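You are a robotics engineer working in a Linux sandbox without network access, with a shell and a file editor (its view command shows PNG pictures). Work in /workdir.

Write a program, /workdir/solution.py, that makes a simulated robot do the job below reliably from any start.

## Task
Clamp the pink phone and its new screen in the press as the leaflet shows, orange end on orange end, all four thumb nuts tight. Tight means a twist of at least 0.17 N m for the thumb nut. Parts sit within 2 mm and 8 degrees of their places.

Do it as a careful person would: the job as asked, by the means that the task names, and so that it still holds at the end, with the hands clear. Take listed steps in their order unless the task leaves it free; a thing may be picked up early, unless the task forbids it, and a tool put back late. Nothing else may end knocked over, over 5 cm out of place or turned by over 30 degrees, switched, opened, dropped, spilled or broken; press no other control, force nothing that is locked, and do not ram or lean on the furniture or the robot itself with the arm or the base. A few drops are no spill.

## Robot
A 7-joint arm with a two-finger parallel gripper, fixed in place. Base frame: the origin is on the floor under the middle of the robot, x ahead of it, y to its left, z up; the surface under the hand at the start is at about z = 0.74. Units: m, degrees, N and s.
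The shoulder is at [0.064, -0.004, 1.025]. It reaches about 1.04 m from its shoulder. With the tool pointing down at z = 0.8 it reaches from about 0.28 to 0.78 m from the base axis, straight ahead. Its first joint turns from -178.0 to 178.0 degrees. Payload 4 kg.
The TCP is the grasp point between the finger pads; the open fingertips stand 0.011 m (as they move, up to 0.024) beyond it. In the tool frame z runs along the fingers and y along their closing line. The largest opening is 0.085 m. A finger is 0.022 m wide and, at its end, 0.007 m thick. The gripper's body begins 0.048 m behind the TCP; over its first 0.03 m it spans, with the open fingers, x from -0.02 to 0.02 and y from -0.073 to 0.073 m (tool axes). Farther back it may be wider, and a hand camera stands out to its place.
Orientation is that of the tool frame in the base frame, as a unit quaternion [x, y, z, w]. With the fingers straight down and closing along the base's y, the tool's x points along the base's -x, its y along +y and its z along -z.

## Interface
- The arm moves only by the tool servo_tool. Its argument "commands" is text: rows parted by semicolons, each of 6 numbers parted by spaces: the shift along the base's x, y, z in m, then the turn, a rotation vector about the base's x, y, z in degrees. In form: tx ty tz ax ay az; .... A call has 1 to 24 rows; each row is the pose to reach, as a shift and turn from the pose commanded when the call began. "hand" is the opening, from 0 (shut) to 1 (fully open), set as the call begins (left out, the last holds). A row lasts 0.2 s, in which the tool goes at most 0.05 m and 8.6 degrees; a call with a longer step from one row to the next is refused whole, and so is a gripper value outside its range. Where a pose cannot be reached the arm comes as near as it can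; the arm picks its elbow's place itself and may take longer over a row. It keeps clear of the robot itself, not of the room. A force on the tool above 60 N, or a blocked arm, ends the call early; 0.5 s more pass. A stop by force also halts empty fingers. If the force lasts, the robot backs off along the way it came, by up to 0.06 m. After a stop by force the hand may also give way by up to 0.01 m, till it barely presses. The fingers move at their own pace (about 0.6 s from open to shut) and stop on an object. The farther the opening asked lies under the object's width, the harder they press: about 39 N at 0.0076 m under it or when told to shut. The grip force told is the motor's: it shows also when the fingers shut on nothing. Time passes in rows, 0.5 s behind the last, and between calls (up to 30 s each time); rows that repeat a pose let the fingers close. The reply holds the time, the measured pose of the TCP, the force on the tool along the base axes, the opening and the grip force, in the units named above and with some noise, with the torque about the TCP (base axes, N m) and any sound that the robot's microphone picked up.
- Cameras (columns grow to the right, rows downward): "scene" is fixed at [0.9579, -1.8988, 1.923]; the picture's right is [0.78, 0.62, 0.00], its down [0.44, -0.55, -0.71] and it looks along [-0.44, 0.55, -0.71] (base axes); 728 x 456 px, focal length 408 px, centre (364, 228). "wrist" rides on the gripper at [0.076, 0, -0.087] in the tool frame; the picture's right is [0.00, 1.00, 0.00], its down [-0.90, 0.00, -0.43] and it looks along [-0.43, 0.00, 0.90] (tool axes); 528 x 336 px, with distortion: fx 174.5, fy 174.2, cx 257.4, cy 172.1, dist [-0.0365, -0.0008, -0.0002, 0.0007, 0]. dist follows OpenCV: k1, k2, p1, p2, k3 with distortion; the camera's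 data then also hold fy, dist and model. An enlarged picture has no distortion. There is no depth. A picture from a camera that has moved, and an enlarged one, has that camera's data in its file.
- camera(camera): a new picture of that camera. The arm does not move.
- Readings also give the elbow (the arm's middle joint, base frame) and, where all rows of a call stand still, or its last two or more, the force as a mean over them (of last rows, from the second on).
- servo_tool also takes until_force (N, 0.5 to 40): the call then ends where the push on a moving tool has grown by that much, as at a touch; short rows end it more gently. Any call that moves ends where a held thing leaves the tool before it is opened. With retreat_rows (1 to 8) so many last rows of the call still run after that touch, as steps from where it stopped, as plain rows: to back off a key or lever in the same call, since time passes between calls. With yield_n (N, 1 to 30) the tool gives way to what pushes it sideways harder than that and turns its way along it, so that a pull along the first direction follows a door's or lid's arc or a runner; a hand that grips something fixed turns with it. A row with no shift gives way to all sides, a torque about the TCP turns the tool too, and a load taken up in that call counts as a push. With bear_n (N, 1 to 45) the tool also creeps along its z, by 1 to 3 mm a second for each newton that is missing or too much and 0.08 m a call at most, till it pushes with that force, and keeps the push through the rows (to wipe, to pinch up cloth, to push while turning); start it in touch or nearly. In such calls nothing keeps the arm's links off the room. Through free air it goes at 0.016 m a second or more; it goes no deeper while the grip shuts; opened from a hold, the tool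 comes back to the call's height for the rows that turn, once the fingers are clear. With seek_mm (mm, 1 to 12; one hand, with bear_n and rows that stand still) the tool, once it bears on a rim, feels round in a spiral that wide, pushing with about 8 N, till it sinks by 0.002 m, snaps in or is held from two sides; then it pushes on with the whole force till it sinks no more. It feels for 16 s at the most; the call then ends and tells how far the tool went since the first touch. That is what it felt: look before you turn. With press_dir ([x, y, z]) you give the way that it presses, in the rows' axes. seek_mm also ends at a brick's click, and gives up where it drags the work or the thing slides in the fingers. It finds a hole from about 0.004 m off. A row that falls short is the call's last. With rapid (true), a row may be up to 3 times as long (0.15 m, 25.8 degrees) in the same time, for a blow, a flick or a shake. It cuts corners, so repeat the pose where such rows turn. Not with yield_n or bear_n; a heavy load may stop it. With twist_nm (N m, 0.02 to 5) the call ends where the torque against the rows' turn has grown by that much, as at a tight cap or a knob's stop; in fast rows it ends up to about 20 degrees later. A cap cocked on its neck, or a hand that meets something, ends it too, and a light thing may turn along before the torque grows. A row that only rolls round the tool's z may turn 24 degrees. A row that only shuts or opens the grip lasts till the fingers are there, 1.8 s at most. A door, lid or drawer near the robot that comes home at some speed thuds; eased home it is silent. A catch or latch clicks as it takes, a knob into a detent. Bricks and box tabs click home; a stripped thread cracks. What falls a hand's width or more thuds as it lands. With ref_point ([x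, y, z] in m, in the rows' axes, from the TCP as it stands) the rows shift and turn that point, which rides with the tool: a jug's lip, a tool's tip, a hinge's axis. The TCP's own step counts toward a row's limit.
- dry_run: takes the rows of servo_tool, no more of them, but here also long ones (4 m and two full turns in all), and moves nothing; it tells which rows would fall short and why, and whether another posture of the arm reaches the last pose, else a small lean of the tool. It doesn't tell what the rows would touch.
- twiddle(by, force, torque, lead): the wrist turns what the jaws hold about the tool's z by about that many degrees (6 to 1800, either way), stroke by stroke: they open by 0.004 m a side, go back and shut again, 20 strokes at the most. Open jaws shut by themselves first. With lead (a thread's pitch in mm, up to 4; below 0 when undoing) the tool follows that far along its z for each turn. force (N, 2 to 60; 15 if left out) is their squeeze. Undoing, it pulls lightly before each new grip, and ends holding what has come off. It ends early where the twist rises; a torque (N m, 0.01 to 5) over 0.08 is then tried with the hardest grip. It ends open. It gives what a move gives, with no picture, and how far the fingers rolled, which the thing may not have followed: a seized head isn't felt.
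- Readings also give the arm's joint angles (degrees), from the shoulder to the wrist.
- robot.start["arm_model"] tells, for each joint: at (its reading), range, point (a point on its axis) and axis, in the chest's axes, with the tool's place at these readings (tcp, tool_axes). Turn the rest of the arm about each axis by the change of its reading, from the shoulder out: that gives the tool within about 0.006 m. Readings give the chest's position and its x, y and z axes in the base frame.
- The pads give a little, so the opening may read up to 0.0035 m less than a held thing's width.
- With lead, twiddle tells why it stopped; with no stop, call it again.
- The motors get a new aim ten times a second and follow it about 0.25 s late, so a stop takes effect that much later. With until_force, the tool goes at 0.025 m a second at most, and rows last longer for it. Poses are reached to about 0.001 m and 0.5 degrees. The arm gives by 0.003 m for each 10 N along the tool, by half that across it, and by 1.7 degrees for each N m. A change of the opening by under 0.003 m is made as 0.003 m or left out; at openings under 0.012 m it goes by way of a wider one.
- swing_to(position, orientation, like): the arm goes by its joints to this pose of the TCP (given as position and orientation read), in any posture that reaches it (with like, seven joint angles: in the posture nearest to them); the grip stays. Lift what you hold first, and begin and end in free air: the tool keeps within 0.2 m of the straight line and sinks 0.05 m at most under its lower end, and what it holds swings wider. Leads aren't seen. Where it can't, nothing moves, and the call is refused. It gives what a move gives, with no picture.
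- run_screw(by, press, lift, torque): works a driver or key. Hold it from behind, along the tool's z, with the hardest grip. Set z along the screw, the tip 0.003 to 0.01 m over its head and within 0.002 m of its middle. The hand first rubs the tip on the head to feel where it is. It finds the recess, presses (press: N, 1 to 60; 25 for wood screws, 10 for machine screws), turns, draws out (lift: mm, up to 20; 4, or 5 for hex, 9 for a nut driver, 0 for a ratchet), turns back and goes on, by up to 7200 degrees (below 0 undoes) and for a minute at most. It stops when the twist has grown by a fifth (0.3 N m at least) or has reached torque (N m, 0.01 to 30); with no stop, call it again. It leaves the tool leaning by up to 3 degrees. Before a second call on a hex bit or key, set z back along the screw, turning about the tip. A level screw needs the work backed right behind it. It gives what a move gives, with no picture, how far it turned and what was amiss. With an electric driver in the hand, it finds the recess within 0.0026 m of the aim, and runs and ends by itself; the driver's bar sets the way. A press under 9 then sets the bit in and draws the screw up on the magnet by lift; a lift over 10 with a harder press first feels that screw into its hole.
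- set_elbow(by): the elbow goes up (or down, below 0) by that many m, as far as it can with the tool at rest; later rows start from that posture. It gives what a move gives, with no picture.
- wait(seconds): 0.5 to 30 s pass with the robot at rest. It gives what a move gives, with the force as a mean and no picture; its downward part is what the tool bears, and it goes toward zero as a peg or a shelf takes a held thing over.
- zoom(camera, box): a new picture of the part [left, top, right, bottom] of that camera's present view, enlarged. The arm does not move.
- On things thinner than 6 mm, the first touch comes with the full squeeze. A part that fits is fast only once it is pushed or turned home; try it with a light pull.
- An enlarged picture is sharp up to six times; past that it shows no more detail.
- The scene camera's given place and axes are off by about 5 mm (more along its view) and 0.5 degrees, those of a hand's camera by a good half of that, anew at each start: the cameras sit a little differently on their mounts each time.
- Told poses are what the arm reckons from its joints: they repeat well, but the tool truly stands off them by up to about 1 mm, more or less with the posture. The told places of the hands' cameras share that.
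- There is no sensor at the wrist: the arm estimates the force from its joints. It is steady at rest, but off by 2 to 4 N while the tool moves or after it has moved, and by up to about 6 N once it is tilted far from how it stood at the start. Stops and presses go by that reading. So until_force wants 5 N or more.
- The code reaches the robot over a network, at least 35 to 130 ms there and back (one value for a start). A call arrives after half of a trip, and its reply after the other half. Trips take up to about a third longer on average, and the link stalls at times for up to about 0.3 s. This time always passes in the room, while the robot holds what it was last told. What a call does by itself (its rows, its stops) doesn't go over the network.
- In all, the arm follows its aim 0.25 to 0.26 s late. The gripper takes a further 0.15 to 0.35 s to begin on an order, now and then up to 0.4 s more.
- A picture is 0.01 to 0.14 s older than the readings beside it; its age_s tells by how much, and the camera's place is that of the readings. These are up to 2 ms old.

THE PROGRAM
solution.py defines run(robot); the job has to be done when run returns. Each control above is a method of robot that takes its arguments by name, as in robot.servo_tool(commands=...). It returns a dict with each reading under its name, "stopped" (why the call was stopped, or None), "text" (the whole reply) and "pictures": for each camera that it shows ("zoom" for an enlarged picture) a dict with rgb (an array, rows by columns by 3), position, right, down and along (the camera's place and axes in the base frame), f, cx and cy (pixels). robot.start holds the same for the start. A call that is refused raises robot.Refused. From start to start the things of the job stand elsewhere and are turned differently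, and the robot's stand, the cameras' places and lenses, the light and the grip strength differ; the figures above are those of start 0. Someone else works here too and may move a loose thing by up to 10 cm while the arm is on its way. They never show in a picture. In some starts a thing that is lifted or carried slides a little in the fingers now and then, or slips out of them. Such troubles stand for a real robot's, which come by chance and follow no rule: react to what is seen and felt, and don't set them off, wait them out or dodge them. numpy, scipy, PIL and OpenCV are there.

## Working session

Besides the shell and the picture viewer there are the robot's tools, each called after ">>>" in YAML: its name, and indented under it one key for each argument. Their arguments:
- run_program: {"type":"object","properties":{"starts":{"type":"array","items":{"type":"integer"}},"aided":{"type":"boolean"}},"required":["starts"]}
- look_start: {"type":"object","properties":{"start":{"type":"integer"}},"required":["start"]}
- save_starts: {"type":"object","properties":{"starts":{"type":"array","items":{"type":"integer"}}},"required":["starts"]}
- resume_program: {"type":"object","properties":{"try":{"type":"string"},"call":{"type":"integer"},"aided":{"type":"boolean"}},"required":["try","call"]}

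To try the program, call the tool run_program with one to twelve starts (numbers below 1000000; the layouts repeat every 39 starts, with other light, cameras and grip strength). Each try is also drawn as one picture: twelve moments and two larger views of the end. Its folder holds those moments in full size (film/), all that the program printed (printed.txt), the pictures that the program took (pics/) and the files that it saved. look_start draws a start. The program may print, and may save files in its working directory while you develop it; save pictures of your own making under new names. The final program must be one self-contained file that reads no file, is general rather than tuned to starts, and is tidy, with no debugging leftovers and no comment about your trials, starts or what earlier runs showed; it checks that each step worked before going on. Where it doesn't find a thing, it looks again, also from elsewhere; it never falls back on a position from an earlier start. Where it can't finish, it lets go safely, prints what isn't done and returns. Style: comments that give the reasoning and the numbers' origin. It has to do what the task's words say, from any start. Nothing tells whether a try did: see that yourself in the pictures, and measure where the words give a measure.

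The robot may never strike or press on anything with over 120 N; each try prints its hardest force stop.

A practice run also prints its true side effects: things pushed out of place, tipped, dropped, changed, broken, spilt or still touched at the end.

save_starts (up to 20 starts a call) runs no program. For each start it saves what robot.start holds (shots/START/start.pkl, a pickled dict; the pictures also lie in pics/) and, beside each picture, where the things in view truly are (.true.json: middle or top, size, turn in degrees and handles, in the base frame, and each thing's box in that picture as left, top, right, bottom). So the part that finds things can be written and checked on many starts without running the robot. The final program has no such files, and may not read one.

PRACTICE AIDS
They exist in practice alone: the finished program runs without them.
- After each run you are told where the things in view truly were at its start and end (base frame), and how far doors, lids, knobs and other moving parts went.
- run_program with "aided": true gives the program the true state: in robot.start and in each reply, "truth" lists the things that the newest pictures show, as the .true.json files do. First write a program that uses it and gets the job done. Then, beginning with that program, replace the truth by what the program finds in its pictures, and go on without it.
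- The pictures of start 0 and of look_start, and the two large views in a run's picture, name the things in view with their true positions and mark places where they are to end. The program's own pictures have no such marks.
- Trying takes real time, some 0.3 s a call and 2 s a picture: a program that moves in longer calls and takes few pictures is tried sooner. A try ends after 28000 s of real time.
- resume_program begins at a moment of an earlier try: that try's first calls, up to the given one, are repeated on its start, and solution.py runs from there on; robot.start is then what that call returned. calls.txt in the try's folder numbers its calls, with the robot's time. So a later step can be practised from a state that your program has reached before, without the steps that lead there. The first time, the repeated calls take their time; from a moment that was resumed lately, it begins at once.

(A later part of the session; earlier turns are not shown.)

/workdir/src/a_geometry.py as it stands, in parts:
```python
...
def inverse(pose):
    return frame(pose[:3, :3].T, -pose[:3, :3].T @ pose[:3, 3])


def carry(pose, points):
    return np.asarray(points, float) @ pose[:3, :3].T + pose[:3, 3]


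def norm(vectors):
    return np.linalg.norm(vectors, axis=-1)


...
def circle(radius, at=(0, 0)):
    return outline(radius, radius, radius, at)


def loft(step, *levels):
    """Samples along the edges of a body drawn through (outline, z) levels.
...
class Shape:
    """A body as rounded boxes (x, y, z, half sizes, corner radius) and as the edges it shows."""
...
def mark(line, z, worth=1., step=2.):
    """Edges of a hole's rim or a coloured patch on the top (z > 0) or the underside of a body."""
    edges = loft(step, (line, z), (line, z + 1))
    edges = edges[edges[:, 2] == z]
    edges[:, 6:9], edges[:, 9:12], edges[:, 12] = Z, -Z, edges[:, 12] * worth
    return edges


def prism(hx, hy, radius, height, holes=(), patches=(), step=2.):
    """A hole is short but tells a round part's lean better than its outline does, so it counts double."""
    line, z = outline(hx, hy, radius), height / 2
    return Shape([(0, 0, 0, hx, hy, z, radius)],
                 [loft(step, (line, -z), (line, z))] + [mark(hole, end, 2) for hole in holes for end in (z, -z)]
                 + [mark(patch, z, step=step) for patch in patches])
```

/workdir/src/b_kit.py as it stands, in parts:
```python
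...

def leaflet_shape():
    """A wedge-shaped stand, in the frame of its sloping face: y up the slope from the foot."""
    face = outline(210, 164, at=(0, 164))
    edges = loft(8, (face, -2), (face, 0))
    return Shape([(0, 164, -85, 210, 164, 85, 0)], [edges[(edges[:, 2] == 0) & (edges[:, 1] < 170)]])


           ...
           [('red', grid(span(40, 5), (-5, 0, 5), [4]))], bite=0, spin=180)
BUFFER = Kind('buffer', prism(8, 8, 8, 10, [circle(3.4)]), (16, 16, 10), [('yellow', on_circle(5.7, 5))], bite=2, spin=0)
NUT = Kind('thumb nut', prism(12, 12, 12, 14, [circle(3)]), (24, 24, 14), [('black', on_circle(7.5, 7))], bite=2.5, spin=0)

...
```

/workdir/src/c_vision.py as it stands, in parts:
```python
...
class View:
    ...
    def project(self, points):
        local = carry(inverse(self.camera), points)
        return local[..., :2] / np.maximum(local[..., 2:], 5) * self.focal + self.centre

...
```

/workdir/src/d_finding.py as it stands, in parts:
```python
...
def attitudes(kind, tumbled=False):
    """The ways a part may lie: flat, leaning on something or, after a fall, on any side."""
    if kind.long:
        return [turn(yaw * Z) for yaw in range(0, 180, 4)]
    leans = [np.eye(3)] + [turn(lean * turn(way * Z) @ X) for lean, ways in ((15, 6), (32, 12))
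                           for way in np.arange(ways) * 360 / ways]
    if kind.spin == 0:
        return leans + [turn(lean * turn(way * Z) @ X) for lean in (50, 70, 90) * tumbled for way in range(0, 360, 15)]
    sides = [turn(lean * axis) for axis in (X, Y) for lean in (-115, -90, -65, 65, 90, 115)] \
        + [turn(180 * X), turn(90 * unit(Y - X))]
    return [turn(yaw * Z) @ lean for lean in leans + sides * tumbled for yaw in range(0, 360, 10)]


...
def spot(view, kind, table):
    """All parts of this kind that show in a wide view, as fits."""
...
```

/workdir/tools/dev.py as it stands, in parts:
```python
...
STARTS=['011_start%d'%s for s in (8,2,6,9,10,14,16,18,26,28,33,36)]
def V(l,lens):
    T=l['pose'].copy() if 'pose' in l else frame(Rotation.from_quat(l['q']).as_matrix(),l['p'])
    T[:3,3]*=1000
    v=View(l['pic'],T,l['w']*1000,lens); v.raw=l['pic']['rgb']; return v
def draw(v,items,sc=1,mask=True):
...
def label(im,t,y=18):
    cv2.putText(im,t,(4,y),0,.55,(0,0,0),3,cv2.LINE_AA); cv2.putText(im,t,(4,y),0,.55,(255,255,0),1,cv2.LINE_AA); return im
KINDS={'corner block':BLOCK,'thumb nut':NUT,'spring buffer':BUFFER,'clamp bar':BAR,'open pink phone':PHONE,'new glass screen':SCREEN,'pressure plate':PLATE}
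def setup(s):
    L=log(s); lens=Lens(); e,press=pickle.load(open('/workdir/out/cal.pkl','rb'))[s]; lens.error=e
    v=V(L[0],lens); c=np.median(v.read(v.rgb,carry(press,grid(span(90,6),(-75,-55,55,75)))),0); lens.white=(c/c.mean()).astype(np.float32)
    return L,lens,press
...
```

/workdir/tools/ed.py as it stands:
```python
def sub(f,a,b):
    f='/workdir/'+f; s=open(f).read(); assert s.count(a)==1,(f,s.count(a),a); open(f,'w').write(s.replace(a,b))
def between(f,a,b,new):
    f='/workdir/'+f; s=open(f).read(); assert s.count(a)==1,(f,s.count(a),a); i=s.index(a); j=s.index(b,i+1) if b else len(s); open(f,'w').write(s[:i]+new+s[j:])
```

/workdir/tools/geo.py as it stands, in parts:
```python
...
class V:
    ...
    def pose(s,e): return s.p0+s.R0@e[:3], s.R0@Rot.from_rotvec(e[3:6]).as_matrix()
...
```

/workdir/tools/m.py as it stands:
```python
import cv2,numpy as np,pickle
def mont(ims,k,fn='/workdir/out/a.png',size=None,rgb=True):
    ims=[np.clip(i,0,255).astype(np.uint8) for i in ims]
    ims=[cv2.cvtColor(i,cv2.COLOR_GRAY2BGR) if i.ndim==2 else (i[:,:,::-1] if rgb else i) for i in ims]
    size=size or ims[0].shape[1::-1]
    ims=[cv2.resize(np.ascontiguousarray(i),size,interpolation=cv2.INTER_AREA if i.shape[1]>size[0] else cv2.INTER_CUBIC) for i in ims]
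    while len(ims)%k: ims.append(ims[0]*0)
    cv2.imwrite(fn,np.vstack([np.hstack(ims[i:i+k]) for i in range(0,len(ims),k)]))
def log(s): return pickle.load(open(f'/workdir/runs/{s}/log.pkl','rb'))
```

View /workdir/out/a.png

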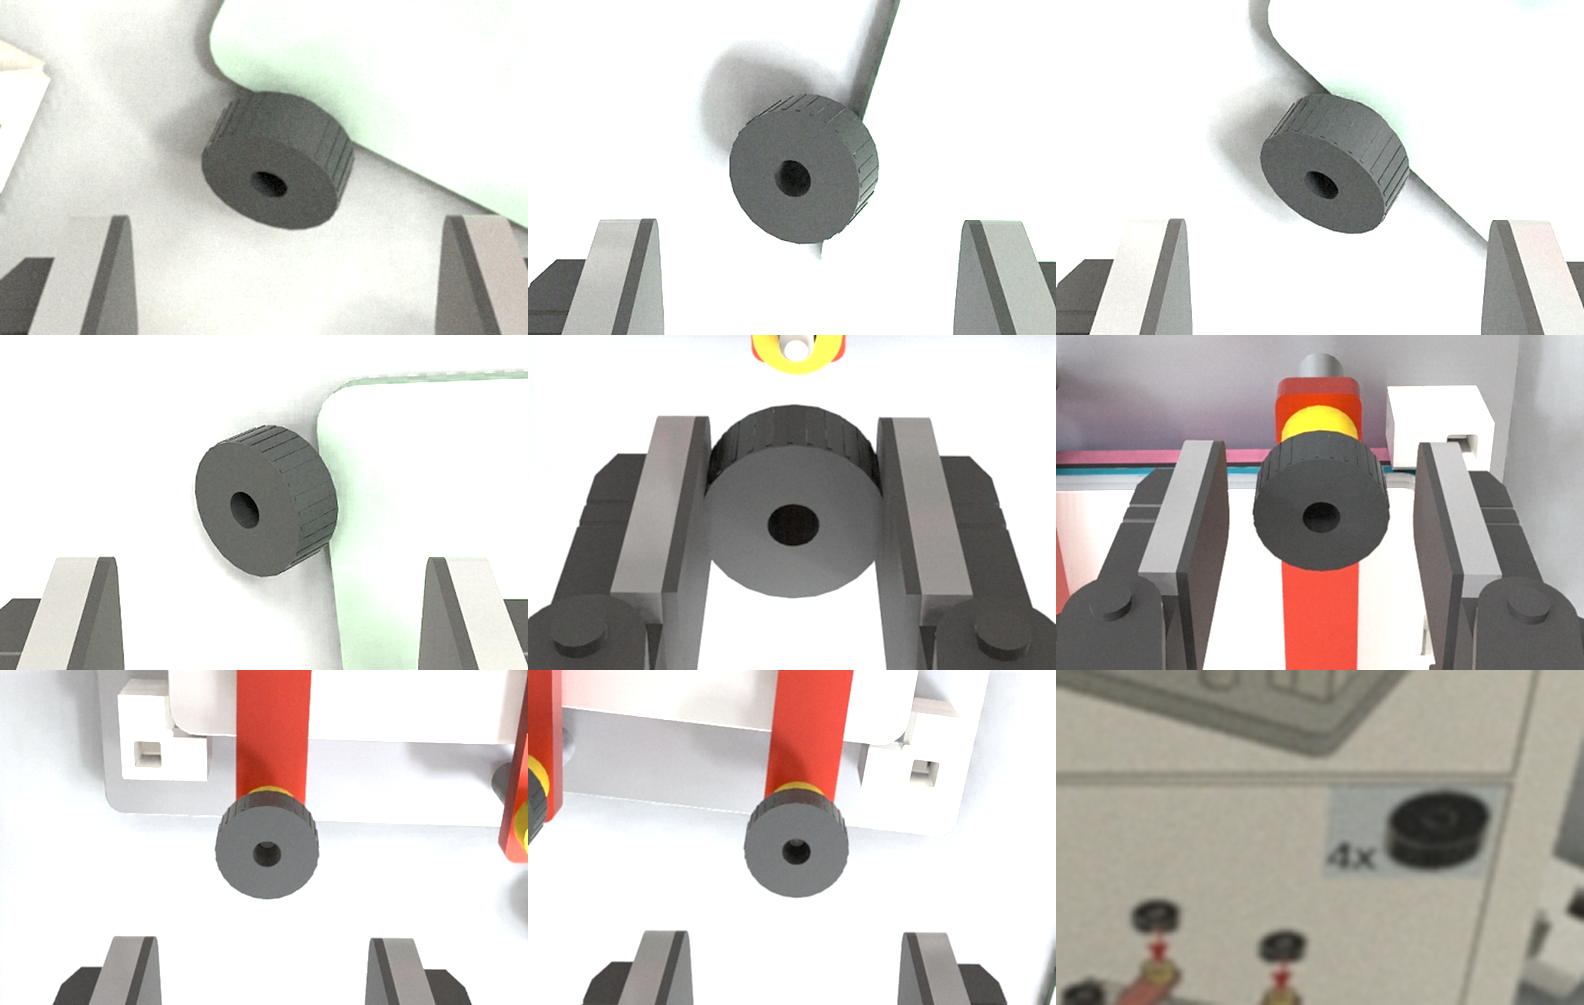

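```bash
cd /workdir/tools; python3 - <<'E'
from ed import *
sub('src/b_kit.py','''def leaflet_shape''','''def nut_shape():
    """A wheel 24 x 10 mm on a collar 4 mm high."""
    wheel, collar, hole = circle(12), circle(6), circle(3.2)
    return Shape([(0, 0, 2, 12, 12, 5, 12), (0, 0, -5, 6, 6, 2, 6)],
                 [loft(2, (wheel, -3), (wheel, 7)), loft(2, (collar, -7), (collar, -3)), mark(hole, 7, 2), mark(hole, -7, 2)])


def leaflet_shape''')
sub('src/b_kit.py',"prism(12, 12, 12, 14, [circle(3)])","nut_shape()")
sub('src/b_kit.py',"prism(8, 8, 8, 10, [circle(3.4)])","prism(8, 8, 8, 10, [circle(3.3)])")
sub('src/d_finding.py',"for lean in (50, 70, 90) * tumbled for way in range(0, 360, 15)]","for lean in range(50, 181, 16) if tumbled for way in range(0, 360, 15)]")
E
cat > t_spot.py <<'E'
from dev import *
import collections
ims=[]; good=collections.defaultdict(list); T=collections.defaultdict(float)
for s in STARTS[int(sys.argv[1]):int(sys.argv[2])]:
    L,lens,press=setup(s); th=[t for t in L[-1]['things'] if t['name'] in KINDS]; hit=collections.defaultdict(list)
    for i,l in enumerate(L[:9]):
        if l['tag']!='survey': continue
        v=V(l,lens)
        for kind in KINDS.values():
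            t0=time.time(); fs=spot(v,kind,740); T[kind.name]+=time.time()-t0
            for f in fs:
                d=[(norm(f.pose[:2,3]-np.array(t['centre'][:2])*1000),k) for k,t in enumerate(th) if KINDS[t['name']] is kind]
                d,k=min(d+[(999,0)])
                if d<7: hit[k].append(f.support); good[kind.name].append((f.support,d,f.pose[2,3]-th[k]['centre'][2]*1000))
                elif f.support>.45:
                    print('false',s,i,kind.name,round(f.support,2),round(d),carry(inverse(press),f.pose[:3,3]).round())
                    im=draw(v,[(kind.shape,f.pose)],1,False); u=v.project(f.pose[None,:3,3])[0]
                    ims.append(label(cv2.getRectSubPix(im,(200,200) if kind.long else (100,100),tuple(u)).repeat(1 if kind.long else 2,0).repeat(1 if kind.long else 2,1),f'{kind.name[:8]} {f.support:.2f}'))
    for k,t in enumerate(th):
        if max(hit[k]+[0])<.6: print('MISS',s,t['name'],t['tilt'],np.array(hit[k]),carry(inverse(press),np.array(t['centre'])*1000).round())
for k,v in good.items(): print(k,len(v),round(T[k],1),np.percentile(v,[0,10,50,100],axis=0).T.ravel())
if ims: mont(ims[:54],9)
E
time python3 t_spot.py 0 12
```

```text
false 011_start8 1 corner block 0.46 278 [-221. -130.   -2.]
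false 011_start8 2 corner block 0.47 357 [-222.  201.   -3.]
false 011_start8 2 corner block 0.46 327 [-187.  185.   -3.]
false 011_start8 2 pressure plate 0.54 207 [-47. 180.  -3.]
false 011_start8 4 corner block 0.57 124 [ 22. 202.  -2.]
false 011_start8 4 corner block 0.6 199 [-60. 202.  -2.]
false 011_start8 4 thumb nut 0.47 71 [98. 39. -5.]
false 011_start8 4 pressure plate 0.58 273 [ 29. 180.  -4.]
false 011_start8 4 pressure plate 0.62 224 [-26. 180.  -4.]
false 011_start8 5 corner block 0.49 333 [ 402. -123.   -2.]
false 011_start8 5 corner block 0.51 447 [ 528. -120.   -3.]
false 011_start8 5 pressure plate 0.65 319 [ 85. -41.  -3.]
false 011_start8 6 corner block 0.48 398 [527. 231.  -3.]
false 011_start8 6 corner block 0.48 379 [503. 194.  -3.]
false 011_start8 6 corner block 0.49 451 [548. -63.  -3.]
false 011_start8 6 corner block 0.54 413 [535. 178.  -3.]
false 011_start8 6 thumb nut 0.58 112 [414.  71.  -5.]
false 011_start8 6 pressure plate 0.57 653 [437.  67.  16.]
false 011_start8 7 corner block 0.52 89 [ 63. 204.  -2.]
false 011_start8 7 corner block 0.48 416 [536. 169.  -3.]
false 011_start8 7 pressure plate 0.48 700 [481. 128.  -2.]
false 011_start8 8 corner block 0.46 128 [ 14. 209.  -2.]
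false 011_start8 8 corner block 0.46 308 [-173.  314.   -2.]
false 011_start8 8 corner block 0.46 148 [ 13. 353.  -2.]
false 011_start8 8 corner block 0.46 240 [-106.  222.   -2.]
false 011_start8 8 thumb nut 0.5 179 [104. 289.  -5.]
false 011_start8 8 thumb nut 0.57 339 [-123.  359.   -5.]
false 011_start8 8 buffer 0.65 397 [-52. 286.  -7.]
false 011_start8 8 buffer 0.85 8 [307.  74.  -6.]
false 011_start8 8 pressure plate 0.71 150 [-124.  180.    0.]
false 011_start8 8 pressure plate 0.72 277 [ 33. 180.   2.]
false 011_start8 8 pressure plate 0.6 193 [-64. 180.  -0.]
false 011_start2 1 corner block 0.49 170 [ -34. -261.   -2.]
false 011_start2 2 corner block 0.45 338 [-74. 200.  -3.]
false 011_start2 2 corner block 0.52 414 [-321.   70.   -3.]
false 011_start2 2 corner block 0.45 301 [-66. 164.  -3.]
false 011_start2 2 pressure plate 0.6 140 [-117.    2.    1.]
false 011_start2 3 thumb nut 0.46 96 [  40. -104.   -5.]
false 011_start2 3 pressure plate 0.54 333 [ 80. -30.   6.]
false 011_start2 4 corner block 0.49 354 [-98. 207.  -3.]
false 011_start2 4 corner block 0.63 373 [-92. 231.  -3.]
false 011_start2 4 corner block 0.57 325 [-63. 191.  -3.]
false 011_start2 4 corner block 0.47 387 [-135.  226.   -3.]
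false 011_start2 4 pressure plate 0.59 334 [ 81. 188.  -1.]
false 011_start2 4 pressure plate 0.54 423 [173. 191.  -1.]
false 011_start2 5 corner block 0.48 103 [ 402. -123.   -2.]
false 011_start2 5 corner block 0.53 219 [ 526. -120.   -2.]
false 011_start2 5 thumb nut 0.45 126 [ 386. -119.   -5.]
false 011_start2 5 thumb nut 0.48 227 [ 517. -119.   -5.]
false 011_start2 6 corner block 0.46 189 [488. 164.  -2.]
false 011_start2 6 corner block 0.48 216 [502. 192.  -3.]
false 011_start2 6 corner block 0.48 231 [529. 178.  -2.]
false 011_start2 6 thumb nut 0.63 122 [415.  71.  -6.]
false 011_start2 6 pressure plate 0.64 673 [438.  67.  14.]
false 011_start2 7 corner block 0.51 266 [ 50. 170.  -3.]
false 011_start2 7 thumb nut 0.62 333 [194. 304.  -5.]
false 011_start2 7 pressure plate 0.78 408 [157. 193.   8.]
false 011_start2 7 pressure plate 0.71 353 [100. 191.  -5.]
false 011_start2 7 pressure plate 0.55 448 [188. 227.   3.]
false 011_start2 8 corner block 0.5 331 [193. 363.  -2.]
false 011_start2 8 corner block 0.45 306 [262. 360.  -2.]
false 011_start2 8 corner block 0.47 265 [109. 209.  -3.]
false 011_start2 8 corner block 0.48 322 [-111.  165.   -3.]
false 011_start2 8 corner block 0.51 300 [ 74. 220.  -3.]
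false 011_start2 8 thumb nut 0.49 417 [114. 357.  -5.]
false 011_start2 8 thumb nut 0.51 304 [ 90. 194.  -5.]
false 011_start2 8 thumb nut 0.5 296 [ 86. 177.  -5.]
false 011_start2 8 buffer 0.6 252 [147. 291.  -7.]
false 011_start2 8 pressure plate 0.48 219 [-46. 189.  -5.]
false 011_start2 8 pressure plate 0.51 334 [ 79. 190.  -3.]
false 011_start2 8 pressure plate 0.45 389 [137. 192.  -6.]
false 011_start6 1 thumb nut 0.46 152 [-164. -227.   -5.]
false 011_start6 2 corner block 0.47 144 [-96. 208.  -2.]
false 011_start6 2 corner block 0.45 256 [-212.  232.   -1.]
false 011_start6 2 corner block 0.58 149 [-82. 231.  -2.]
false 011_start6 2 corner block 0.45 129 [-57. 225.  -2.]
false 011_start6 2 corner block 0.45 226 [-202.  167.   -2.]
false 011_start6 2 corner block 0.46 61 [ 66. 163.  -2.]
false 011_start6 2 pressure plate 0.77 124 [-115.   -1.   -2.]
false 011_start6 3 thumb nut 0.51 179 [-172.  -64.   -4.]
false 011_start6 3 pressure plate 0.56 318 [ 81. -26.   7.]
false 011_start6 4 corner block 0.5 163 [-120.  207.   -2.]
false 011_start6 4 corner block 0.6 14 [318.  38.  -3.]
false 011_start6 4 corner block 0.53 40 [229. 236.  -2.]
false 011_start6 4 corner block 0.49 204 [-157.  224.   -2.]
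false 011_start6 4 corner block 0.47 199 [-163.  203.   -2.]
false 011_start6 4 corner block 0.59 105 [148. 209.  -3.]
false 011_start6 4 corner block 0.55 125 [-82. 194.  -2.]
false 011_start6 4 thumb nut 0.46 242 [138. 226.  -5.]
false 011_start6 4 pressure plate 0.6 403 [151. 185.  -2.]
false 011_start6 4 pressure plate 0.6 320 [ 60. 185.  -3.]
false 011_start6 5 corner block 0.46 194 [ 415. -124.   -3.]
false 011_start6 5 corner block 0.48 273 [ 528. -121.   -3.]
false 011_start6 5 thumb nut 0.5 223 [ 518. -121.   -6.]
false 011_start6 6 corner block 0.52 276 [527. 230.  -3.]
false 011_start6 6 corner block 0.53 250 [502. 191.  -3.]
false 011_start6 6 corner block 0.49 274 [536. 180.  -3.]
false 011_start6 6 thumb nut 0.61 273 [414.  69.  -6.]
false 011_start6 6 thumb nut 0.51 216 [296.  35.  -6.]
false 011_start6 6 pressure plate 0.69 668 [439.  66.  13.]
false 011_start6 6 pressure plate 0.55 719 [490.  66.  11.]
false 011_start6 7 corner block 0.47 198 [ 67. 315.  -2.]
false 011_start6 7 corner block 0.5 63 [200. 168.  -2.]
false 011_start6 7 corner block 0.5 97 [ 55. 213.  -2.]
false 011_start6 7 thumb nut 0.59 301 [168. 292.  -6.]
false 011_start6 7 thumb nut 0.63 269 [415.  63.  -5.]
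false 011_start6 7 thumb nut 0.5 221 [130. 186.  -5.]
false 011_start6 7 pressure plate 0.74 403 [150. 185.   1.]
false 011_start6 8 corner block 0.5 273 [-180.  308.   -1.]
false 011_start6 8 corner block 0.53 108 [287. 306.  -2.]
false 011_start6 8 corner block 0.47 142 [224. 342.  -3.]
false 011_start6 8 corner block 0.48 158 [-131.  170.   -2.]
false 011_start6 8 corner block 0.46 155 [-100.  221.   -2.]
false 011_start6 8 corner block 0.48 100 [ 53. 216.  -2.]
false 011_start6 8 corner block 0.5 119 [-90. 167.  -2.]
false 011_start6 8 thumb nut 0.46 239 [149. 187.  -5.]
false 011_start6 8 thumb nut 0.47 165 [ 69. 190.  -5.]
false 011_start6 8 buffer 0.61 237 [120. 285.  -7.]
false 011_start6 8 pressure plate 0.48 321 [ 60. 186.  -3.]
false 011_start6 8 pressure plate 0.51 379 [ 32. 323.  -1.]
false 011_start9 1 corner block 0.69 10 [  64. -114.   -3.]
false 011_start9 1 thumb nut 0.47 380 [-273. -106.   -5.]
false 011_start9 2 corner block 0.55 355 [-106.  208.   -2.]
false 011_start9 2 corner block 0.47 275 [ 54. 167.  -2.]
false 011_start9 2 pressure plate 0.49 120 [-157.  182.    0.]
false 011_start9 3 thumb nut 0.45 72 [  48. -101.   -5.]
false 011_start9 3 pressure plate 0.56 298 [ 81. -24.   8.]
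false 011_start9 4 corner block 0.54 237 [212. 233.  -2.]
false 011_start9 4 corner block 0.54 368 [-131.  208.   -2.]
false 011_start9 4 corner block 0.59 337 [-94. 194.  -2.]
false 011_start9 4 buffer 0.59 9 [306. 158.  -6.]
false 011_start9 4 pressure plate 0.63 363 [140. 192.  -1.]
false 011_start9 4 pressure plate 0.59 277 [ 48. 190.  -1.]
false 011_start9 5 corner block 0.53 164 [ 401. -123.   -2.]
false 011_start9 5 corner block 0.55 245 [ 527. -120.   -2.]
false 011_start9 5 thumb nut 0.49 103 [ 391. -114.   -5.]
false 011_start9 5 thumb nut 0.48 200 [ 517. -120.   -5.]
false 011_start9 5 thumb nut 0.45 159 [ 471. -119.   -4.]
false 011_start9 5 thumb nut 0.47 194 [394. -15.  -4.]
false 011_start9 5 screen 0.57 291 [ 83. -28.  -4.]
false 011_start9 6 corner block 0.45 198 [529.  52.  -2.]
false 011_start9 6 corner block 0.46 263 [519. 214.  -2.]
false 011_start9 6 corner block 0.46 202 [189. 172.  -2.]
false 011_start9 6 corner block 0.53 233 [500. 191.  -2.]
false 011_start9 6 corner block 0.52 246 [529. 177.  -2.]
false 011_start9 6 thumb nut 0.64 260 [414.  71.  -5.]
false 011_start9 6 thumb nut 0.45 108 [113. 210.  -5.]
false 011_start9 6 thumb nut 0.46 86 [ 59. 173.  -5.]
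false 011_start9 6 pressure plate 0.69 639 [438.  67.  13.]
false 011_start9 7 corner block 0.54 415 [ 57. 340.  -2.]
false 011_start9 7 corner block 0.45 205 [531.  83.  -2.]
false 011_start9 7 corner block 0.46 205 [189. 175.  -2.]
false 011_start9 7 corner block 0.46 301 [107. 229.  -2.]
false 011_start9 7 corner block 0.51 206 [486. 167.  -2.]
false 011_start9 7 corner block 0.55 334 [ 51. 226.  -2.]
false 011_start9 7 corner block 0.54 372 [160. 358.  -1.]
false 011_start9 7 corner block 0.51 231 [506. 182.  -2.]
false 011_start9 7 thumb nut 0.66 215 [147. 314.  -5.]
false 011_start9 7 thumb nut 0.46 245 [381.  95.  -5.]
false 011_start9 7 thumb nut 0.69 258 [415.  66.  -5.]
false 011_start9 7 thumb nut 0.5 94 [116. 196.  -5.]
false 011_start9 7 pressure plate 0.67 348 [122. 198.  -6.]
false 011_start9 7 pressure plate 0.53 687 [483. 127.   3.]
false 011_start9 7 pressure plate 0.57 387 [152. 228.  -1.]
false 011_start9 8 corner block 0.47 495 [-185.  324.   -2.]
false 011_start9 8 corner block 0.49 363 [-125.  207.   -2.]
false 011_start9 8 corner block 0.49 402 [108. 363.  -2.]
false 011_start9 8 corner block 0.48 328 [-121.  168.   -2.]
false 011_start9 8 corner block 0.46 477 [-49. 358.  -2.]
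false 011_start9 8 corner block 0.48 388 [132. 361.  -2.]
false 011_start9 8 corner block 0.45 339 [ 26. 230.  -2.]
false 011_start9 8 corner block 0.47 362 [ 42. 254.  -2.]
false 011_start9 8 thumb nut 0.59 250 [254. 305.  -4.]
false 011_start9 8 thumb nut 0.5 280 [-160.  187.   -5.]
false 011_start9 8 thumb nut 0.53 104 [138. 201.  -5.]
false 011_start9 8 thumb nut 0.51 110 [ 56. 200.  -5.]
false 011_start9 8 thumb nut 0.5 115 [ 71. 211.  -5.]
false 011_start9 8 thumb nut 0.57 92 [ 55. 179.  -5.]
false 011_start9 8 buffer 0.62 266 [ 93. 304.  -6.]
false 011_start9 8 pressure plate 0.73 363 [141. 192.   3.]
false 011_start9 8 pressure plate 0.68 278 [ 49. 191.   4.]
false 011_start9 8 pressure plate 0.68 218 [-19. 189.   2.]
false 011_start9 8 pressure plate 0.7 172 [-77. 188.   3.]
false 011_start10 2 thumb nut 0.55 297 [-347.  -70.   -6.]
false 011_start10 4 corner block 0.47 380 [-125.  205.   -3.]
false 011_start10 4 thumb nut 0.5 12 [299.  23.  -5.]
false 011_start10 4 screen 0.65 26 [-192.   -8.   -3.]
false 011_start10 4 pressure plate 0.56 302 [ 55. 186.  -3.]
false 011_start10 4 pressure plate 0.59 389 [147. 182.   0.]
false 011_start10 5 corner block 0.46 236 [ 391. -118.   -2.]
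false 011_start10 5 corner block 0.45 319 [ 476. -118.   -2.]
false 011_start10 6 corner block 0.45 242 [486. 168.  -2.]
false 011_start10 6 corner block 0.45 304 [521.  90.  -1.]
false 011_start10 6 corner block 0.55 252 [503. 201.  -2.]
false 011_start10 6 corner block 0.57 8 [253. 226.  -2.]
false 011_start10 6 corner block 0.54 212 [ 53. 167.  -3.]
false 011_start10 6 corner block 0.5 54 [200. 227.  -2.]
false 011_start10 6 corner block 0.48 311 [506.  51.  -2.]
false 011_start10 6 corner block 0.45 264 [510. 168.  -2.]
false 011_start10 6 thumb nut 0.68 116 [414.  71.  -5.]
false 011_start10 6 pressure plate 0.65 669 [440.  68.  12.]
false 011_start10 7 corner block 0.48 166 [ 89. 213.  -2.]
false 011_start10 7 corner block 0.48 292 [505.  84.  -2.]
false 011_start10 7 corner block 0.48 143 [113. 213.  -3.]
false 011_start10 7 corner block 0.47 215 [ 51. 306.  -2.]
false 011_start10 7 corner block 0.47 142 [112. 240.  -2.]
false 011_start10 7 corner block 0.47 175 [130. 357.  -3.]
false 011_start10 7 thumb nut 0.53 314 [142. 283.  -5.]
false 011_start10 7 thumb nut 0.46 227 [243. 235.  -5.]
false 011_start10 8 corner block 0.48 453 [-194.  302.   -3.]
false 011_start10 8 corner block 0.46 373 [-118.  200.   -3.]
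false 011_start10 8 corner block 0.48 362 [-125.  165.   -3.]
false 011_start10 8 corner block 0.57 206 [ 49. 213.  -3.]
false 011_start10 8 corner block 0.54 208 [ 80. 348.  -3.]
false 011_start10 8 thumb nut 0.47 266 [254. 279.  -5.]
false 011_start10 8 thumb nut 0.47 424 [ 46. 350.  -5.]
false 011_start10 8 thumb nut 0.46 237 [144. 187.  -5.]
false 011_start10 8 buffer 0.62 169 [ 97. 282.  -7.]
false 011_start10 8 pressure plate 0.47 239 [-12. 181.  -6.]
false 011_start14 1 corner block 0.49 182 [-281. -200.   -3.]
false 011_start14 1 corner block 0.56 169 [ 64. -52.  -2.]
false 011_start14 1 thumb nut 0.54 229 [-292. -120.   -5.]
false 011_start14 2 corner block 0.46 318 [-117.  160.   -3.]
false 011_start14 2 corner block 0.52 332 [ 72. 160.  -3.]
false 011_start14 2 corner block 0.48 317 [-94. 159.  -3.]
false 011_start14 2 pressure plate 0.74 125 [-117.    1.    3.]
false 011_start14 3 thumb nut 0.51 76 [ 197. -132.   -4.]
false 011_start14 3 pressure plate 0.52 323 [ 81. -33.   7.]
false 011_start14 4 corner block 0.56 382 [230. 237.  -3.]
false 011_start14 4 corner block 0.55 358 [-124.  200.   -3.]
false 011_start14 4 corner block 0.47 337 [ 52. 156.  -3.]
false 011_start14 4 corner block 0.48 415 [ 43. 237.  -3.]
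false 011_start14 4 corner block 0.59 373 [ 62. 200.  -3.]
false 011_start14 4 corner block 0.48 193 [334.  27.  -2.]
false 011_start14 4 corner block 0.56 346 [-87. 188.  -3.]
false 011_start14 4 corner block 0.47 299 [194. 154.  -2.]
false 011_start14 4 thumb nut 0.89 119 [325.  49.  -5.]
false 011_start14 4 thumb nut 0.48 314 [ 80. 227.  -6.]
false 011_start14 5 corner block 0.47 158 [ 416. -123.   -1.]
false 011_start14 5 corner block 0.48 269 [ 529. -120.   -1.]
false 011_start14 5 thumb nut 0.46 147 [ 152. -228.   -4.]
false 011_start14 5 thumb nut 0.45 72 [ 196. -127.   -4.]
false 011_start14 5 thumb nut 0.48 235 [ 471. -119.   -4.]
false 011_start14 6 corner block 0.53 427 [508. 197.  -2.]
false 011_start14 6 corner block 0.48 439 [546. 184.  -3.]
false 011_start14 6 thumb nut 0.89 117 [323.  48.  -4.]
false 011_start14 6 thumb nut 0.64 203 [417.  71.  -5.]
false 011_start14 6 thumb nut 0.47 294 [114. 219.  -5.]
false 011_start14 6 pressure plate 0.68 669 [439.  67.  14.]
false 011_start14 7 corner block 0.5 304 [194. 160.  -3.]
false 011_start14 7 corner block 0.5 466 [ 60. 298.  -2.]
false 011_start14 7 corner block 0.48 379 [ 55. 203.  -3.]
false 011_start14 7 corner block 0.47 421 [514. 185.  -2.]
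false 011_start14 7 corner block 0.5 493 [ 77. 332.  -3.]
false 011_start14 7 corner block 0.48 387 [488. 163.  -2.]
false 011_start14 7 corner block 0.46 342 [509.  85.  -2.]
false 011_start14 7 thumb nut 0.55 328 [165. 274.  -6.]
< truncated lines 258-377 >
... 011_start18 7 corner block 0.58 201 [175. 178.  -2.]
false 011_start18 7 corner block 0.47 321 [ 64. 235.  -3.]
false 011_start18 7 corner block 0.51 231 [533.  86.  -2.]
false 011_start18 7 corner block 0.46 209 [510.  88.  -2.]
false 011_start18 7 corner block 0.54 313 [549. 230.  -1.]
false 011_start18 7 corner block 0.55 290 [545. 197.  -2.]
false 011_start18 7 corner block 0.49 265 [534. 169.  -2.]
false 011_start18 7 thumb nut 0.75 233 [138. 327.  -5.]
false 011_start18 7 thumb nut 0.51 87 [382.  96.  -5.]
false 011_start18 7 thumb nut 0.7 132 [417.  66.  -5.]
false 011_start18 7 thumb nut 0.52 105 [103. 198.  -5.]
false 011_start18 7 pressure plate 0.72 360 [111. 200.   8.]
false 011_start18 7 pressure plate 0.56 703 [487. 127.   1.]
false 011_start18 8 corner block 0.46 334 [280. 360.  -2.]
false 011_start18 8 corner block 0.47 518 [-178.  330.   -3.]
false 011_start18 8 corner block 0.49 394 [-138.  213.   -2.]
false 011_start18 8 corner block 0.47 362 [-155.  175.   -2.]
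false 011_start18 8 corner block 0.45 399 [ 97. 365.  -2.]
false 011_start18 8 corner block 0.48 404 [-128.  226.   -2.]
false 011_start18 8 corner block 0.56 382 [121. 361.  -2.]
false 011_start18 8 corner block 0.47 359 [ 15. 234.  -2.]
false 011_start18 8 corner block 0.47 368 [ 22. 257.  -3.]
false 011_start18 8 thumb nut 0.6 182 [243. 307.  -5.]
false 011_start18 8 thumb nut 0.48 218 [-173.  192.   -5.]
false 011_start18 8 thumb nut 0.54 125 [124. 204.  -5.]
false 011_start18 8 thumb nut 0.59 202 [107. 308.  -5.]
false 011_start18 8 thumb nut 0.52 82 [ 42. 202.  -4.]
false 011_start18 8 thumb nut 0.56 152 [-104.  186.   -5.]
false 011_start18 8 thumb nut 0.51 99 [ 58. 216.  -5.]
false 011_start18 8 thumb nut 0.47 109 [120. 186.  -5.]
false 011_start18 8 thumb nut 0.49 65 [ 42. 184.  -5.]
false 011_start18 8 buffer 0.64 245 [ 87. 310.  -7.]
false 011_start18 8 pressure plate 0.68 290 [ 35. 194.   5.]
false 011_start18 8 pressure plate 0.68 235 [-33. 194.   4.]
false 011_start18 8 pressure plate 0.75 371 [127. 195.   5.]
false 011_start18 8 pressure plate 0.68 196 [-90. 193.   4.]
false 011_start26 1 thumb nut 0.47 521 [-280. -144.   -5.]
false 011_start26 1 thumb nut 0.46 518 [-279. -117.   -5.]
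false 011_start26 2 corner block 0.46 377 [-88. 205.  -3.]
false 011_start26 2 corner block 0.58 387 [-78. 230.  -3.]
false 011_start26 2 corner block 0.46 427 [-196.  160.   -3.]
false 011_start26 2 thumb nut 0.91 293 [  8. 114.  -6.]
false 011_start26 2 pressure plate 0.78 127 [-330.   -1.    7.]
false 011_start26 2 pressure plate 0.58 116 [-335.   52.    0.]
false 011_start26 3 thumb nut 0.5 164 [ 100. -172.   -5.]
false 011_start26 3 thumb nut 0.47 74 [182. -31.  -4.]
false 011_start26 3 thumb nut 0.47 404 [-165.  -50.   -5.]
false 011_start26 3 thumb nut 0.51 410 [-172. -107.   -5.]
false 011_start26 3 pressure plate 0.51 313 [ 79. -34.  -8.]
false 011_start26 4 corner block 0.52 285 [231. 238.  -3.]
false 011_start26 4 corner block 0.52 400 [-117.  207.   -3.]
false 011_start26 4 corner block 0.47 329 [-60. 164.  -3.]
false 011_start26 4 corner block 0.45 359 [-96. 166.  -3.]
false 011_start26 4 corner block 0.49 46 [340. -51.  -3.]
false 011_start26 4 corner block 0.59 362 [-81. 190.  -3.]
false 011_start26 4 corner block 0.61 261 [152. 214.  -2.]
false 011_start26 4 thumb nut 0.88 292 [  9. 115.  -6.]
false 011_start26 4 pressure plate 0.57 395 [155. 189.  -1.]
false 011_start26 4 pressure plate 0.61 309 [ 63. 187.  -1.]
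false 011_start26 5 corner block 0.5 88 [ 415. -122.   -2.]
false 011_start26 5 corner block 0.51 197 [ 527. -119.   -2.]
false 011_start26 5 corner block 0.62 11 [  59. -168.   -2.]
false 011_start26 5 thumb nut 0.48 68 [188. -34.  -4.]
false 011_start26 5 thumb nut 0.51 154 [ 386. -119.   -4.]
false 011_start26 5 thumb nut 0.5 143 [396. -13.  -4.]
false 011_start26 6 corner block 0.45 269 [533.  82.  -2.]
false 011_start26 6 corner block 0.48 384 [529. 233.  -2.]
false 011_start26 6 corner block 0.48 267 [203. 222.  -2.]
false 011_start26 6 corner block 0.53 335 [503. 192.  -2.]
false 011_start26 6 corner block 0.53 250 [ 66. 169.  -2.]
false 011_start26 6 corner block 0.48 317 [510. 166.  -2.]
false 011_start26 6 corner block 0.51 225 [117. 167.  -3.]
false 011_start26 6 corner block 0.52 341 [535. 177.  -2.]
false 011_start26 6 thumb nut 0.61 108 [414.  70.  -5.]
false 011_start26 6 pressure plate 0.62 657 [438.  67.  15.]
false 011_start26 6 pressure plate 0.5 706 [487.  67.  14.]
false 011_start26 6 pressure plate 0.59 381 [140. 189.  -2.]
false 011_start26 7 corner block 0.5 403 [ 67. 338.  -3.]
false 011_start26 7 corner block 0.63 410 [199. 366.  -2.]
false 011_start26 7 corner block 0.45 253 [ 60. 169.  -3.]
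false 011_start26 7 thumb nut 0.68 175 [175. 309.  -6.]
false 011_start26 7 thumb nut 0.64 108 [413.  67.  -5.]
false 011_start26 7 thumb nut 0.51 161 [132. 189.  -5.]
false 011_start26 7 thumb nut 0.47 238 [ 56. 199.  -5.]
false 011_start26 7 pressure plate 0.75 383 [139. 196.  -2.]
false 011_start26 8 corner block 0.47 524 [-180.  322.   -3.]
false 011_start26 8 corner block 0.49 386 [-111.  191.   -3.]
false 011_start26 8 corner block 0.46 458 [-14. 364.  -3.]
false 011_start26 8 corner block 0.45 284 [ 91. 220.  -3.]
false 011_start26 8 corner block 0.47 382 [-125.  165.   -3.]
false 011_start26 8 corner block 0.49 413 [246. 366.  -3.]
false 011_start26 8 corner block 0.48 404 [174. 360.  -3.]
false 011_start26 8 corner block 0.47 398 [-95. 228.  -3.]
false 011_start26 8 corner block 0.47 290 [ 61. 213.  -3.]
false 011_start26 8 thumb nut 0.87 292 [  9. 114.  -6.]
false 011_start26 8 thumb nut 0.6 121 [282. 301.  -5.]
false 011_start26 8 thumb nut 0.5 140 [154. 196.  -5.]
false 011_start26 8 thumb nut 0.46 437 [-144.  183.   -5.]
false 011_start26 8 thumb nut 0.49 221 [ 72. 196.  -5.]
false 011_start26 8 thumb nut 0.49 207 [ 88. 209.  -6.]
false 011_start26 8 thumb nut 0.55 224 [ 69. 177.  -5.]
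false 011_start26 8 buffer 0.63 406 [121. 300.  -7.]
false 011_start26 8 pressure plate 0.72 309 [ 63. 188.  10.]
false 011_start26 8 pressure plate 0.76 200 [-62. 185.  -2.]
false 011_start26 8 pressure plate 0.69 248 [ -5. 187.  -0.]
false 011_start26 8 pressure plate 0.69 362 [120. 189.  -2.]
false 011_start28 1 corner block 0.46 174 [-164. -286.   -2.]
false 011_start28 1 thumb nut 0.45 283 [-182. -223.   -5.]
false 011_start28 1 thumb nut 0.46 349 [-266. -102.   -5.]
false 011_start28 2 corner block 0.45 351 [-65. 212.  -3.]
false 011_start28 2 corner block 0.54 253 [ 66. 168.  -3.]
false 011_start28 2 corner block 0.47 350 [-20. 215.  -3.]
false 011_start28 2 pressure plate 0.53 149 [-113.  193.    0.]
false 011_start28 3 thumb nut 0.9 148 [210. -49.  -4.]
false 011_start28 3 thumb nut 0.48 237 [ -92. -284.   -4.]
false 011_start28 3 thumb nut 0.51 46 [  74. -168.   -5.]
false 011_start28 3 thumb nut 0.46 163 [ -81. -127.   -5.]
false 011_start28 3 thumb nut 0.48 248 [-166. -106.   -5.]
false 011_start28 4 corner block 0.5 138 [262. 231.  -3.]
false 011_start28 4 corner block 0.55 355 [-89. 217.  -3.]
false 011_start28 4 corner block 0.55 337 [-54. 198.  -2.]
false 011_start28 4 thumb nut 0.88 148 [210. -49.  -4.]
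false 011_start28 4 pressure plate 0.57 390 [180. 185.  -1.]
false 011_start28 4 pressure plate 0.6 306 [ 89. 187.  -1.]
false 011_start28 5 corner block 0.49 164 [ 400. -121.   -3.]
false 011_start28 5 corner block 0.55 290 [ 527. -121.   -2.]
false 011_start28 5 thumb nut 0.8 146 [208. -50.  -5.]
false 011_start28 5 thumb nut 0.52 364 [ 517. -119.   -6.]
false 011_start28 5 thumb nut 0.48 339 [ 469. -120.   -6.]
false 011_start28 5 thumb nut 0.51 152 [230. -91.  -5.]
false 011_start28 5 thumb nut 0.45 211 [395. -16.  -5.]
false 011_start28 5 pressure plate 0.61 319 [ 86. -92.  -0.]
false 011_start28 6 corner block 0.46 248 [524. 227.  -2.]
false 011_start28 6 corner block 0.49 255 [ 64. 170.  -3.]
false 011_start28 6 corner block 0.48 209 [501. 188.  -3.]
false 011_start28 6 corner block 0.48 209 [509. 165.  -3.]
false 011_start28 6 corner block 0.52 199 [509.  89.  -4.]
false 011_start28 6 corner block 0.54 232 [530. 178.  -3.]
false 011_start28 6 thumb nut 0.87 146 [209. -50.  -5.]
false 011_start28 6 thumb nut 0.61 154 [414.  69.  -5.]
false 011_start28 6 pressure plate 0.64 630 [438.  66.  13.]
false 011_start28 6 pressure plate 0.59 378 [167. 185.  -1.]
false 011_start28 7 corner block 0.47 197 [150. 215.  -3.]
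false 011_start28 7 corner block 0.46 244 [533. 202.  -3.]
false 011_start28 7 corner block 0.47 189 [489. 166.  -3.]
false 011_start28 7 corner block 0.46 219 [512. 186.  -2.]
false 011_start28 7 corner block 0.51 304 [143. 355.  -3.]
false 011_start28 7 corner block 0.46 218 [528.  84.  -2.]
false 011_start28 7 thumb nut 0.62 142 [217. 289.  -5.]
false 011_start28 7 thumb nut 0.49 113 [383.  96.  -5.]
false 011_start28 7 thumb nut 0.5 66 [303. 108.  -5.]
false 011_start28 7 thumb nut 0.53 141 [159. 185.  -5.]
false 011_start28 7 thumb nut 0.75 157 [414.  65.  -5.]
false 011_start28 7 buffer 0.57 281 [ 62. 293.  -7.]
false 011_start28 7 pressure plate 0.79 380 [169. 186.  -8.]
false 011_start28 8 corner block 0.45 345 [-70. 206.  -2.]
false 011_start28 8 corner block 0.46 218 [124. 214.  -3.]
false 011_start28 8 corner block 0.53 252 [ 88. 220.  -3.]
false 011_start28 8 corner block 0.47 255 [250. 350.  -2.]
false 011_start28 8 thumb nut 0.56 65 [304. 109.  -5.]
false 011_start28 8 thumb nut 0.51 239 [145. 356.  -5.]
false 011_start28 8 thumb nut 0.46 226 [-157.  252.   -5.]
false 011_start28 8 thumb nut 0.54 106 [102. 193.  -5.]
false 011_start28 8 thumb nut 0.55 91 [ 96. 176.  -6.]
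false 011_start28 8 thumb nut 0.51 98 [-49. 182.  -5.]
false 011_start28 8 buffer 0.59 278 [171. 287.  -7.]
false 011_start28 8 pressure plate 0.5 204 [-34. 196.  -2.]
false 011_start28 8 pressure plate 0.48 306 [ 89. 188.   1.]
false 011_start28 8 pressure plate 0.57 248 [ 23. 190. -13.]
false 011_start33 2 corner block 0.51 355 [-101.  205.   -2.]
false 011_start33 2 corner block 0.48 239 [ 56. 163.  -2.]
false 011_start33 2 corner block 0.46 356 [-65. 210.  -2.]
false 011_start33 2 pressure plate 0.49 129 [-148.  184.    1.]
false 011_start33 2 pressure plate 0.47 180 [-61. 183.   3.]
false 011_start33 3 thumb nut 0.45 145 [210.  -3.  -4.]
false 011_start33 3 thumb nut 0.51 161 [188. -86.  -5.]
false 011_start33 3 thumb nut 0.47 94 [ -44. -192.   -5.]
false 011_start33 4 corner block 0.52 361 [-126.  206.   -3.]
false 011_start33 4 corner block 0.48 227 [215. 217.  -2.]
false 011_start33 4 corner block 0.57 338 [-88. 191.  -2.]
false 011_start33 4 pressure plate 0.59 364 [147. 185.  -1.]
false 011_start33 5 corner block 0.47 203 [ 400. -122.   -2.]
false 011_start33 5 thumb nut 0.47 182 [ 216. -227.   -6.]
false 011_start33 5 thumb nut 0.52 380 [ 469. -119.   -5.]
false 011_start33 5 thumb nut 0.52 146 [215.  -1.  -5.]
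false 011_start33 5 thumb nut 0.46 165 [190. -82.  -5.]
false 011_start33 6 corner block 0.51 322 [528.  89.  -2.]
false 011_start33 6 corner block 0.5 175 [198. 163.  -2.]
false 011_start33 6 corner block 0.5 257 [ 35. 167.  -2.]
false 011_start33 6 corner block 0.55 348 [500. 198.  -2.]
false 011_start33 6 corner block 0.57 239 [199. 228.  -2.]
false 011_start33 6 corner block 0.54 338 [511. 165.  -2.]
false 011_start33 6 corner block 0.45 301 [506.  90.  -2.]
false 011_start33 6 thumb nut 0.7 194 [413.  72.  -5.]
false 011_start33 6 pressure plate 0.64 636 [440.  67.  11.]
false 011_start33 6 pressure plate 0.61 300 [ 78. 186.  -2.]
false 011_start33 7 corner block 0.5 257 [ 39. 170.  -2.]
false 011_start33 7 corner block 0.46 365 [519. 202.  -1.]
false 011_start33 7 corner block 0.5 322 [531.  82.  -2.]
false 011_start33 7 corner block 0.57 286 [ 39. 211.  -2.]
false 011_start33 7 corner block 0.53 388 [ 95. 357.  -2.]
false 011_start33 7 corner block 0.47 266 [470.  86.  -2.]
false 011_start33 7 thumb nut 0.53 157 [137. 283.  -5.]
false 011_start33 7 pressure plate 0.48 366 [149. 187.  -2.]
false 011_start33 8 corner block 0.5 489 [-202.  317.   -2.]
false 011_start33 8 corner block 0.52 239 [147. 217.  -2.]
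false 011_start33 8 corner block 0.47 325 [-135.  167.   -2.]
false 011_start33 8 corner block 0.47 313 [-94. 164.  -2.]
false 011_start33 8 corner block 0.5 310 [ 23. 228.  -2.]
false 011_start33 8 thumb nut 0.46 92 [243. 293.  -4.]
false 011_start33 8 thumb nut 0.48 101 [ 60. 191.  -4.]
false 011_start33 8 buffer 0.63 181 [ 89. 292.  -6.]
false 011_start33 8 pressure plate 0.69 221 [-11. 186.   1.]
false 011_start33 8 pressure plate 0.68 175 [-71. 186.   1.]
false 011_start33 8 pressure plate 0.76 279 [ 55. 186.   1.]
false 011_start33 8 pressure plate 0.77 364 [147. 186.   3.]
false 011_start36 1 thumb nut 0.45 356 [-176. -129.   -5.]
false 011_start36 2 corner block 0.5 272 [-120.  203.   -3.]
false 011_start36 2 corner block 0.57 272 [-109.  227.   -2.]
false 011_start36 2 pressure plate 0.55 120 [-117.    1.    4.]
false 011_start36 3 thumb nut 0.51 316 [-156.  -35.   -5.]
false 011_start36 3 thumb nut 0.65 13 [ 210. -195.   -5.]
false 011_start36 3 thumb nut 0.55 331 [-161.  -92.   -5.]
false 011_start36 4 corner block 0.45 295 [-145.  203.   -2.]
false 011_start36 4 corner block 0.52 255 [-107.  188.   -2.]
false 011_start36 4 pressure plate 0.57 321 [ 92. 187.  -2.]
false 011_start36 4 pressure plate 0.53 268 [ 37. 186.  -2.]
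false 011_start36 5 corner block 0.47 255 [ 528. -120.   -2.]
false 011_start36 6 corner block 0.48 292 [549. -65.  -2.]
false 011_start36 6 corner block 0.5 80 [177. 168.  -2.]
false 011_start36 6 corner block 0.55 251 [536. 177.  -1.]
false 011_start36 6 thumb nut 0.6 217 [415.  70.  -5.]
false 011_start36 6 pressure plate 0.63 648 [438.  67.  15.]
false 011_start36 6 pressure plate 0.7 353 [127. 187.   2.]
false 011_start36 6 pressure plate 0.57 691 [482.  67.  14.]
false 011_start36 7 corner block 0.51 135 [ 57. 214.  -2.]
false 011_start36 7 corner block 0.5 122 [ 89. 215.  -2.]
false 011_start36 7 corner block 0.48 181 [124. 349.  -2.]
false 011_start36 7 thumb nut 0.5 298 [129. 287.  -4.]
false 011_start36 7 thumb nut 0.62 213 [415.  64.  -5.]
false 011_start36 8 corner block 0.56 152 [182. 360.  -2.]
false 011_start36 8 corner block 0.54 88 [280. 315.  -2.]
false 011_start36 8 buffer 0.59 219 [ 84. 288.  -7.]
false 011_start36 8 pressure plate 0.54 207 [-32. 185.  -8.]
corner block 98 324.6 [ 0.42  0.62  0.78  0.9   0.25  0.92  2.05  6.73 -2.89 -2.33  0.21  3.31]
buffer 114 9.9 [ 0.57  0.76  0.84  0.95  0.2   0.72  1.75  6.38 -3.66 -3.36  1.18  2.18]
phone 12 27.9 [ 0.65  0.65  0.81  0.88  0.37  0.89  1.25  5.12 -7.96 -7.24 -1.34  0.45]
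screen 22 21.6 [ 0.78  0.93  0.98  1.    0.48  0.82  1.32  2.68 -3.82 -3.64 -2.52 -1.13]
pressure plate 12 69.7 [ 0.85  0.86  0.94  0.99  0.39  0.85  1.82  2.81 -4.69 -3.02 -1.51  0.51]
thumb nut 115 96.5 [ 0.51  0.75  0.85  0.95  0.23  0.68  1.48  6.72 -3.64 -3.25  0.12  2.74]
clamp bar 60 12.7 [ 0.26  0.73  0.88  0.95  0.19  0.95  2.16  5.44 -6.46 -5.04 -3.73 -1.96]
real	9m26.801s
user	9m26.562s
sys	0m0.672s
```

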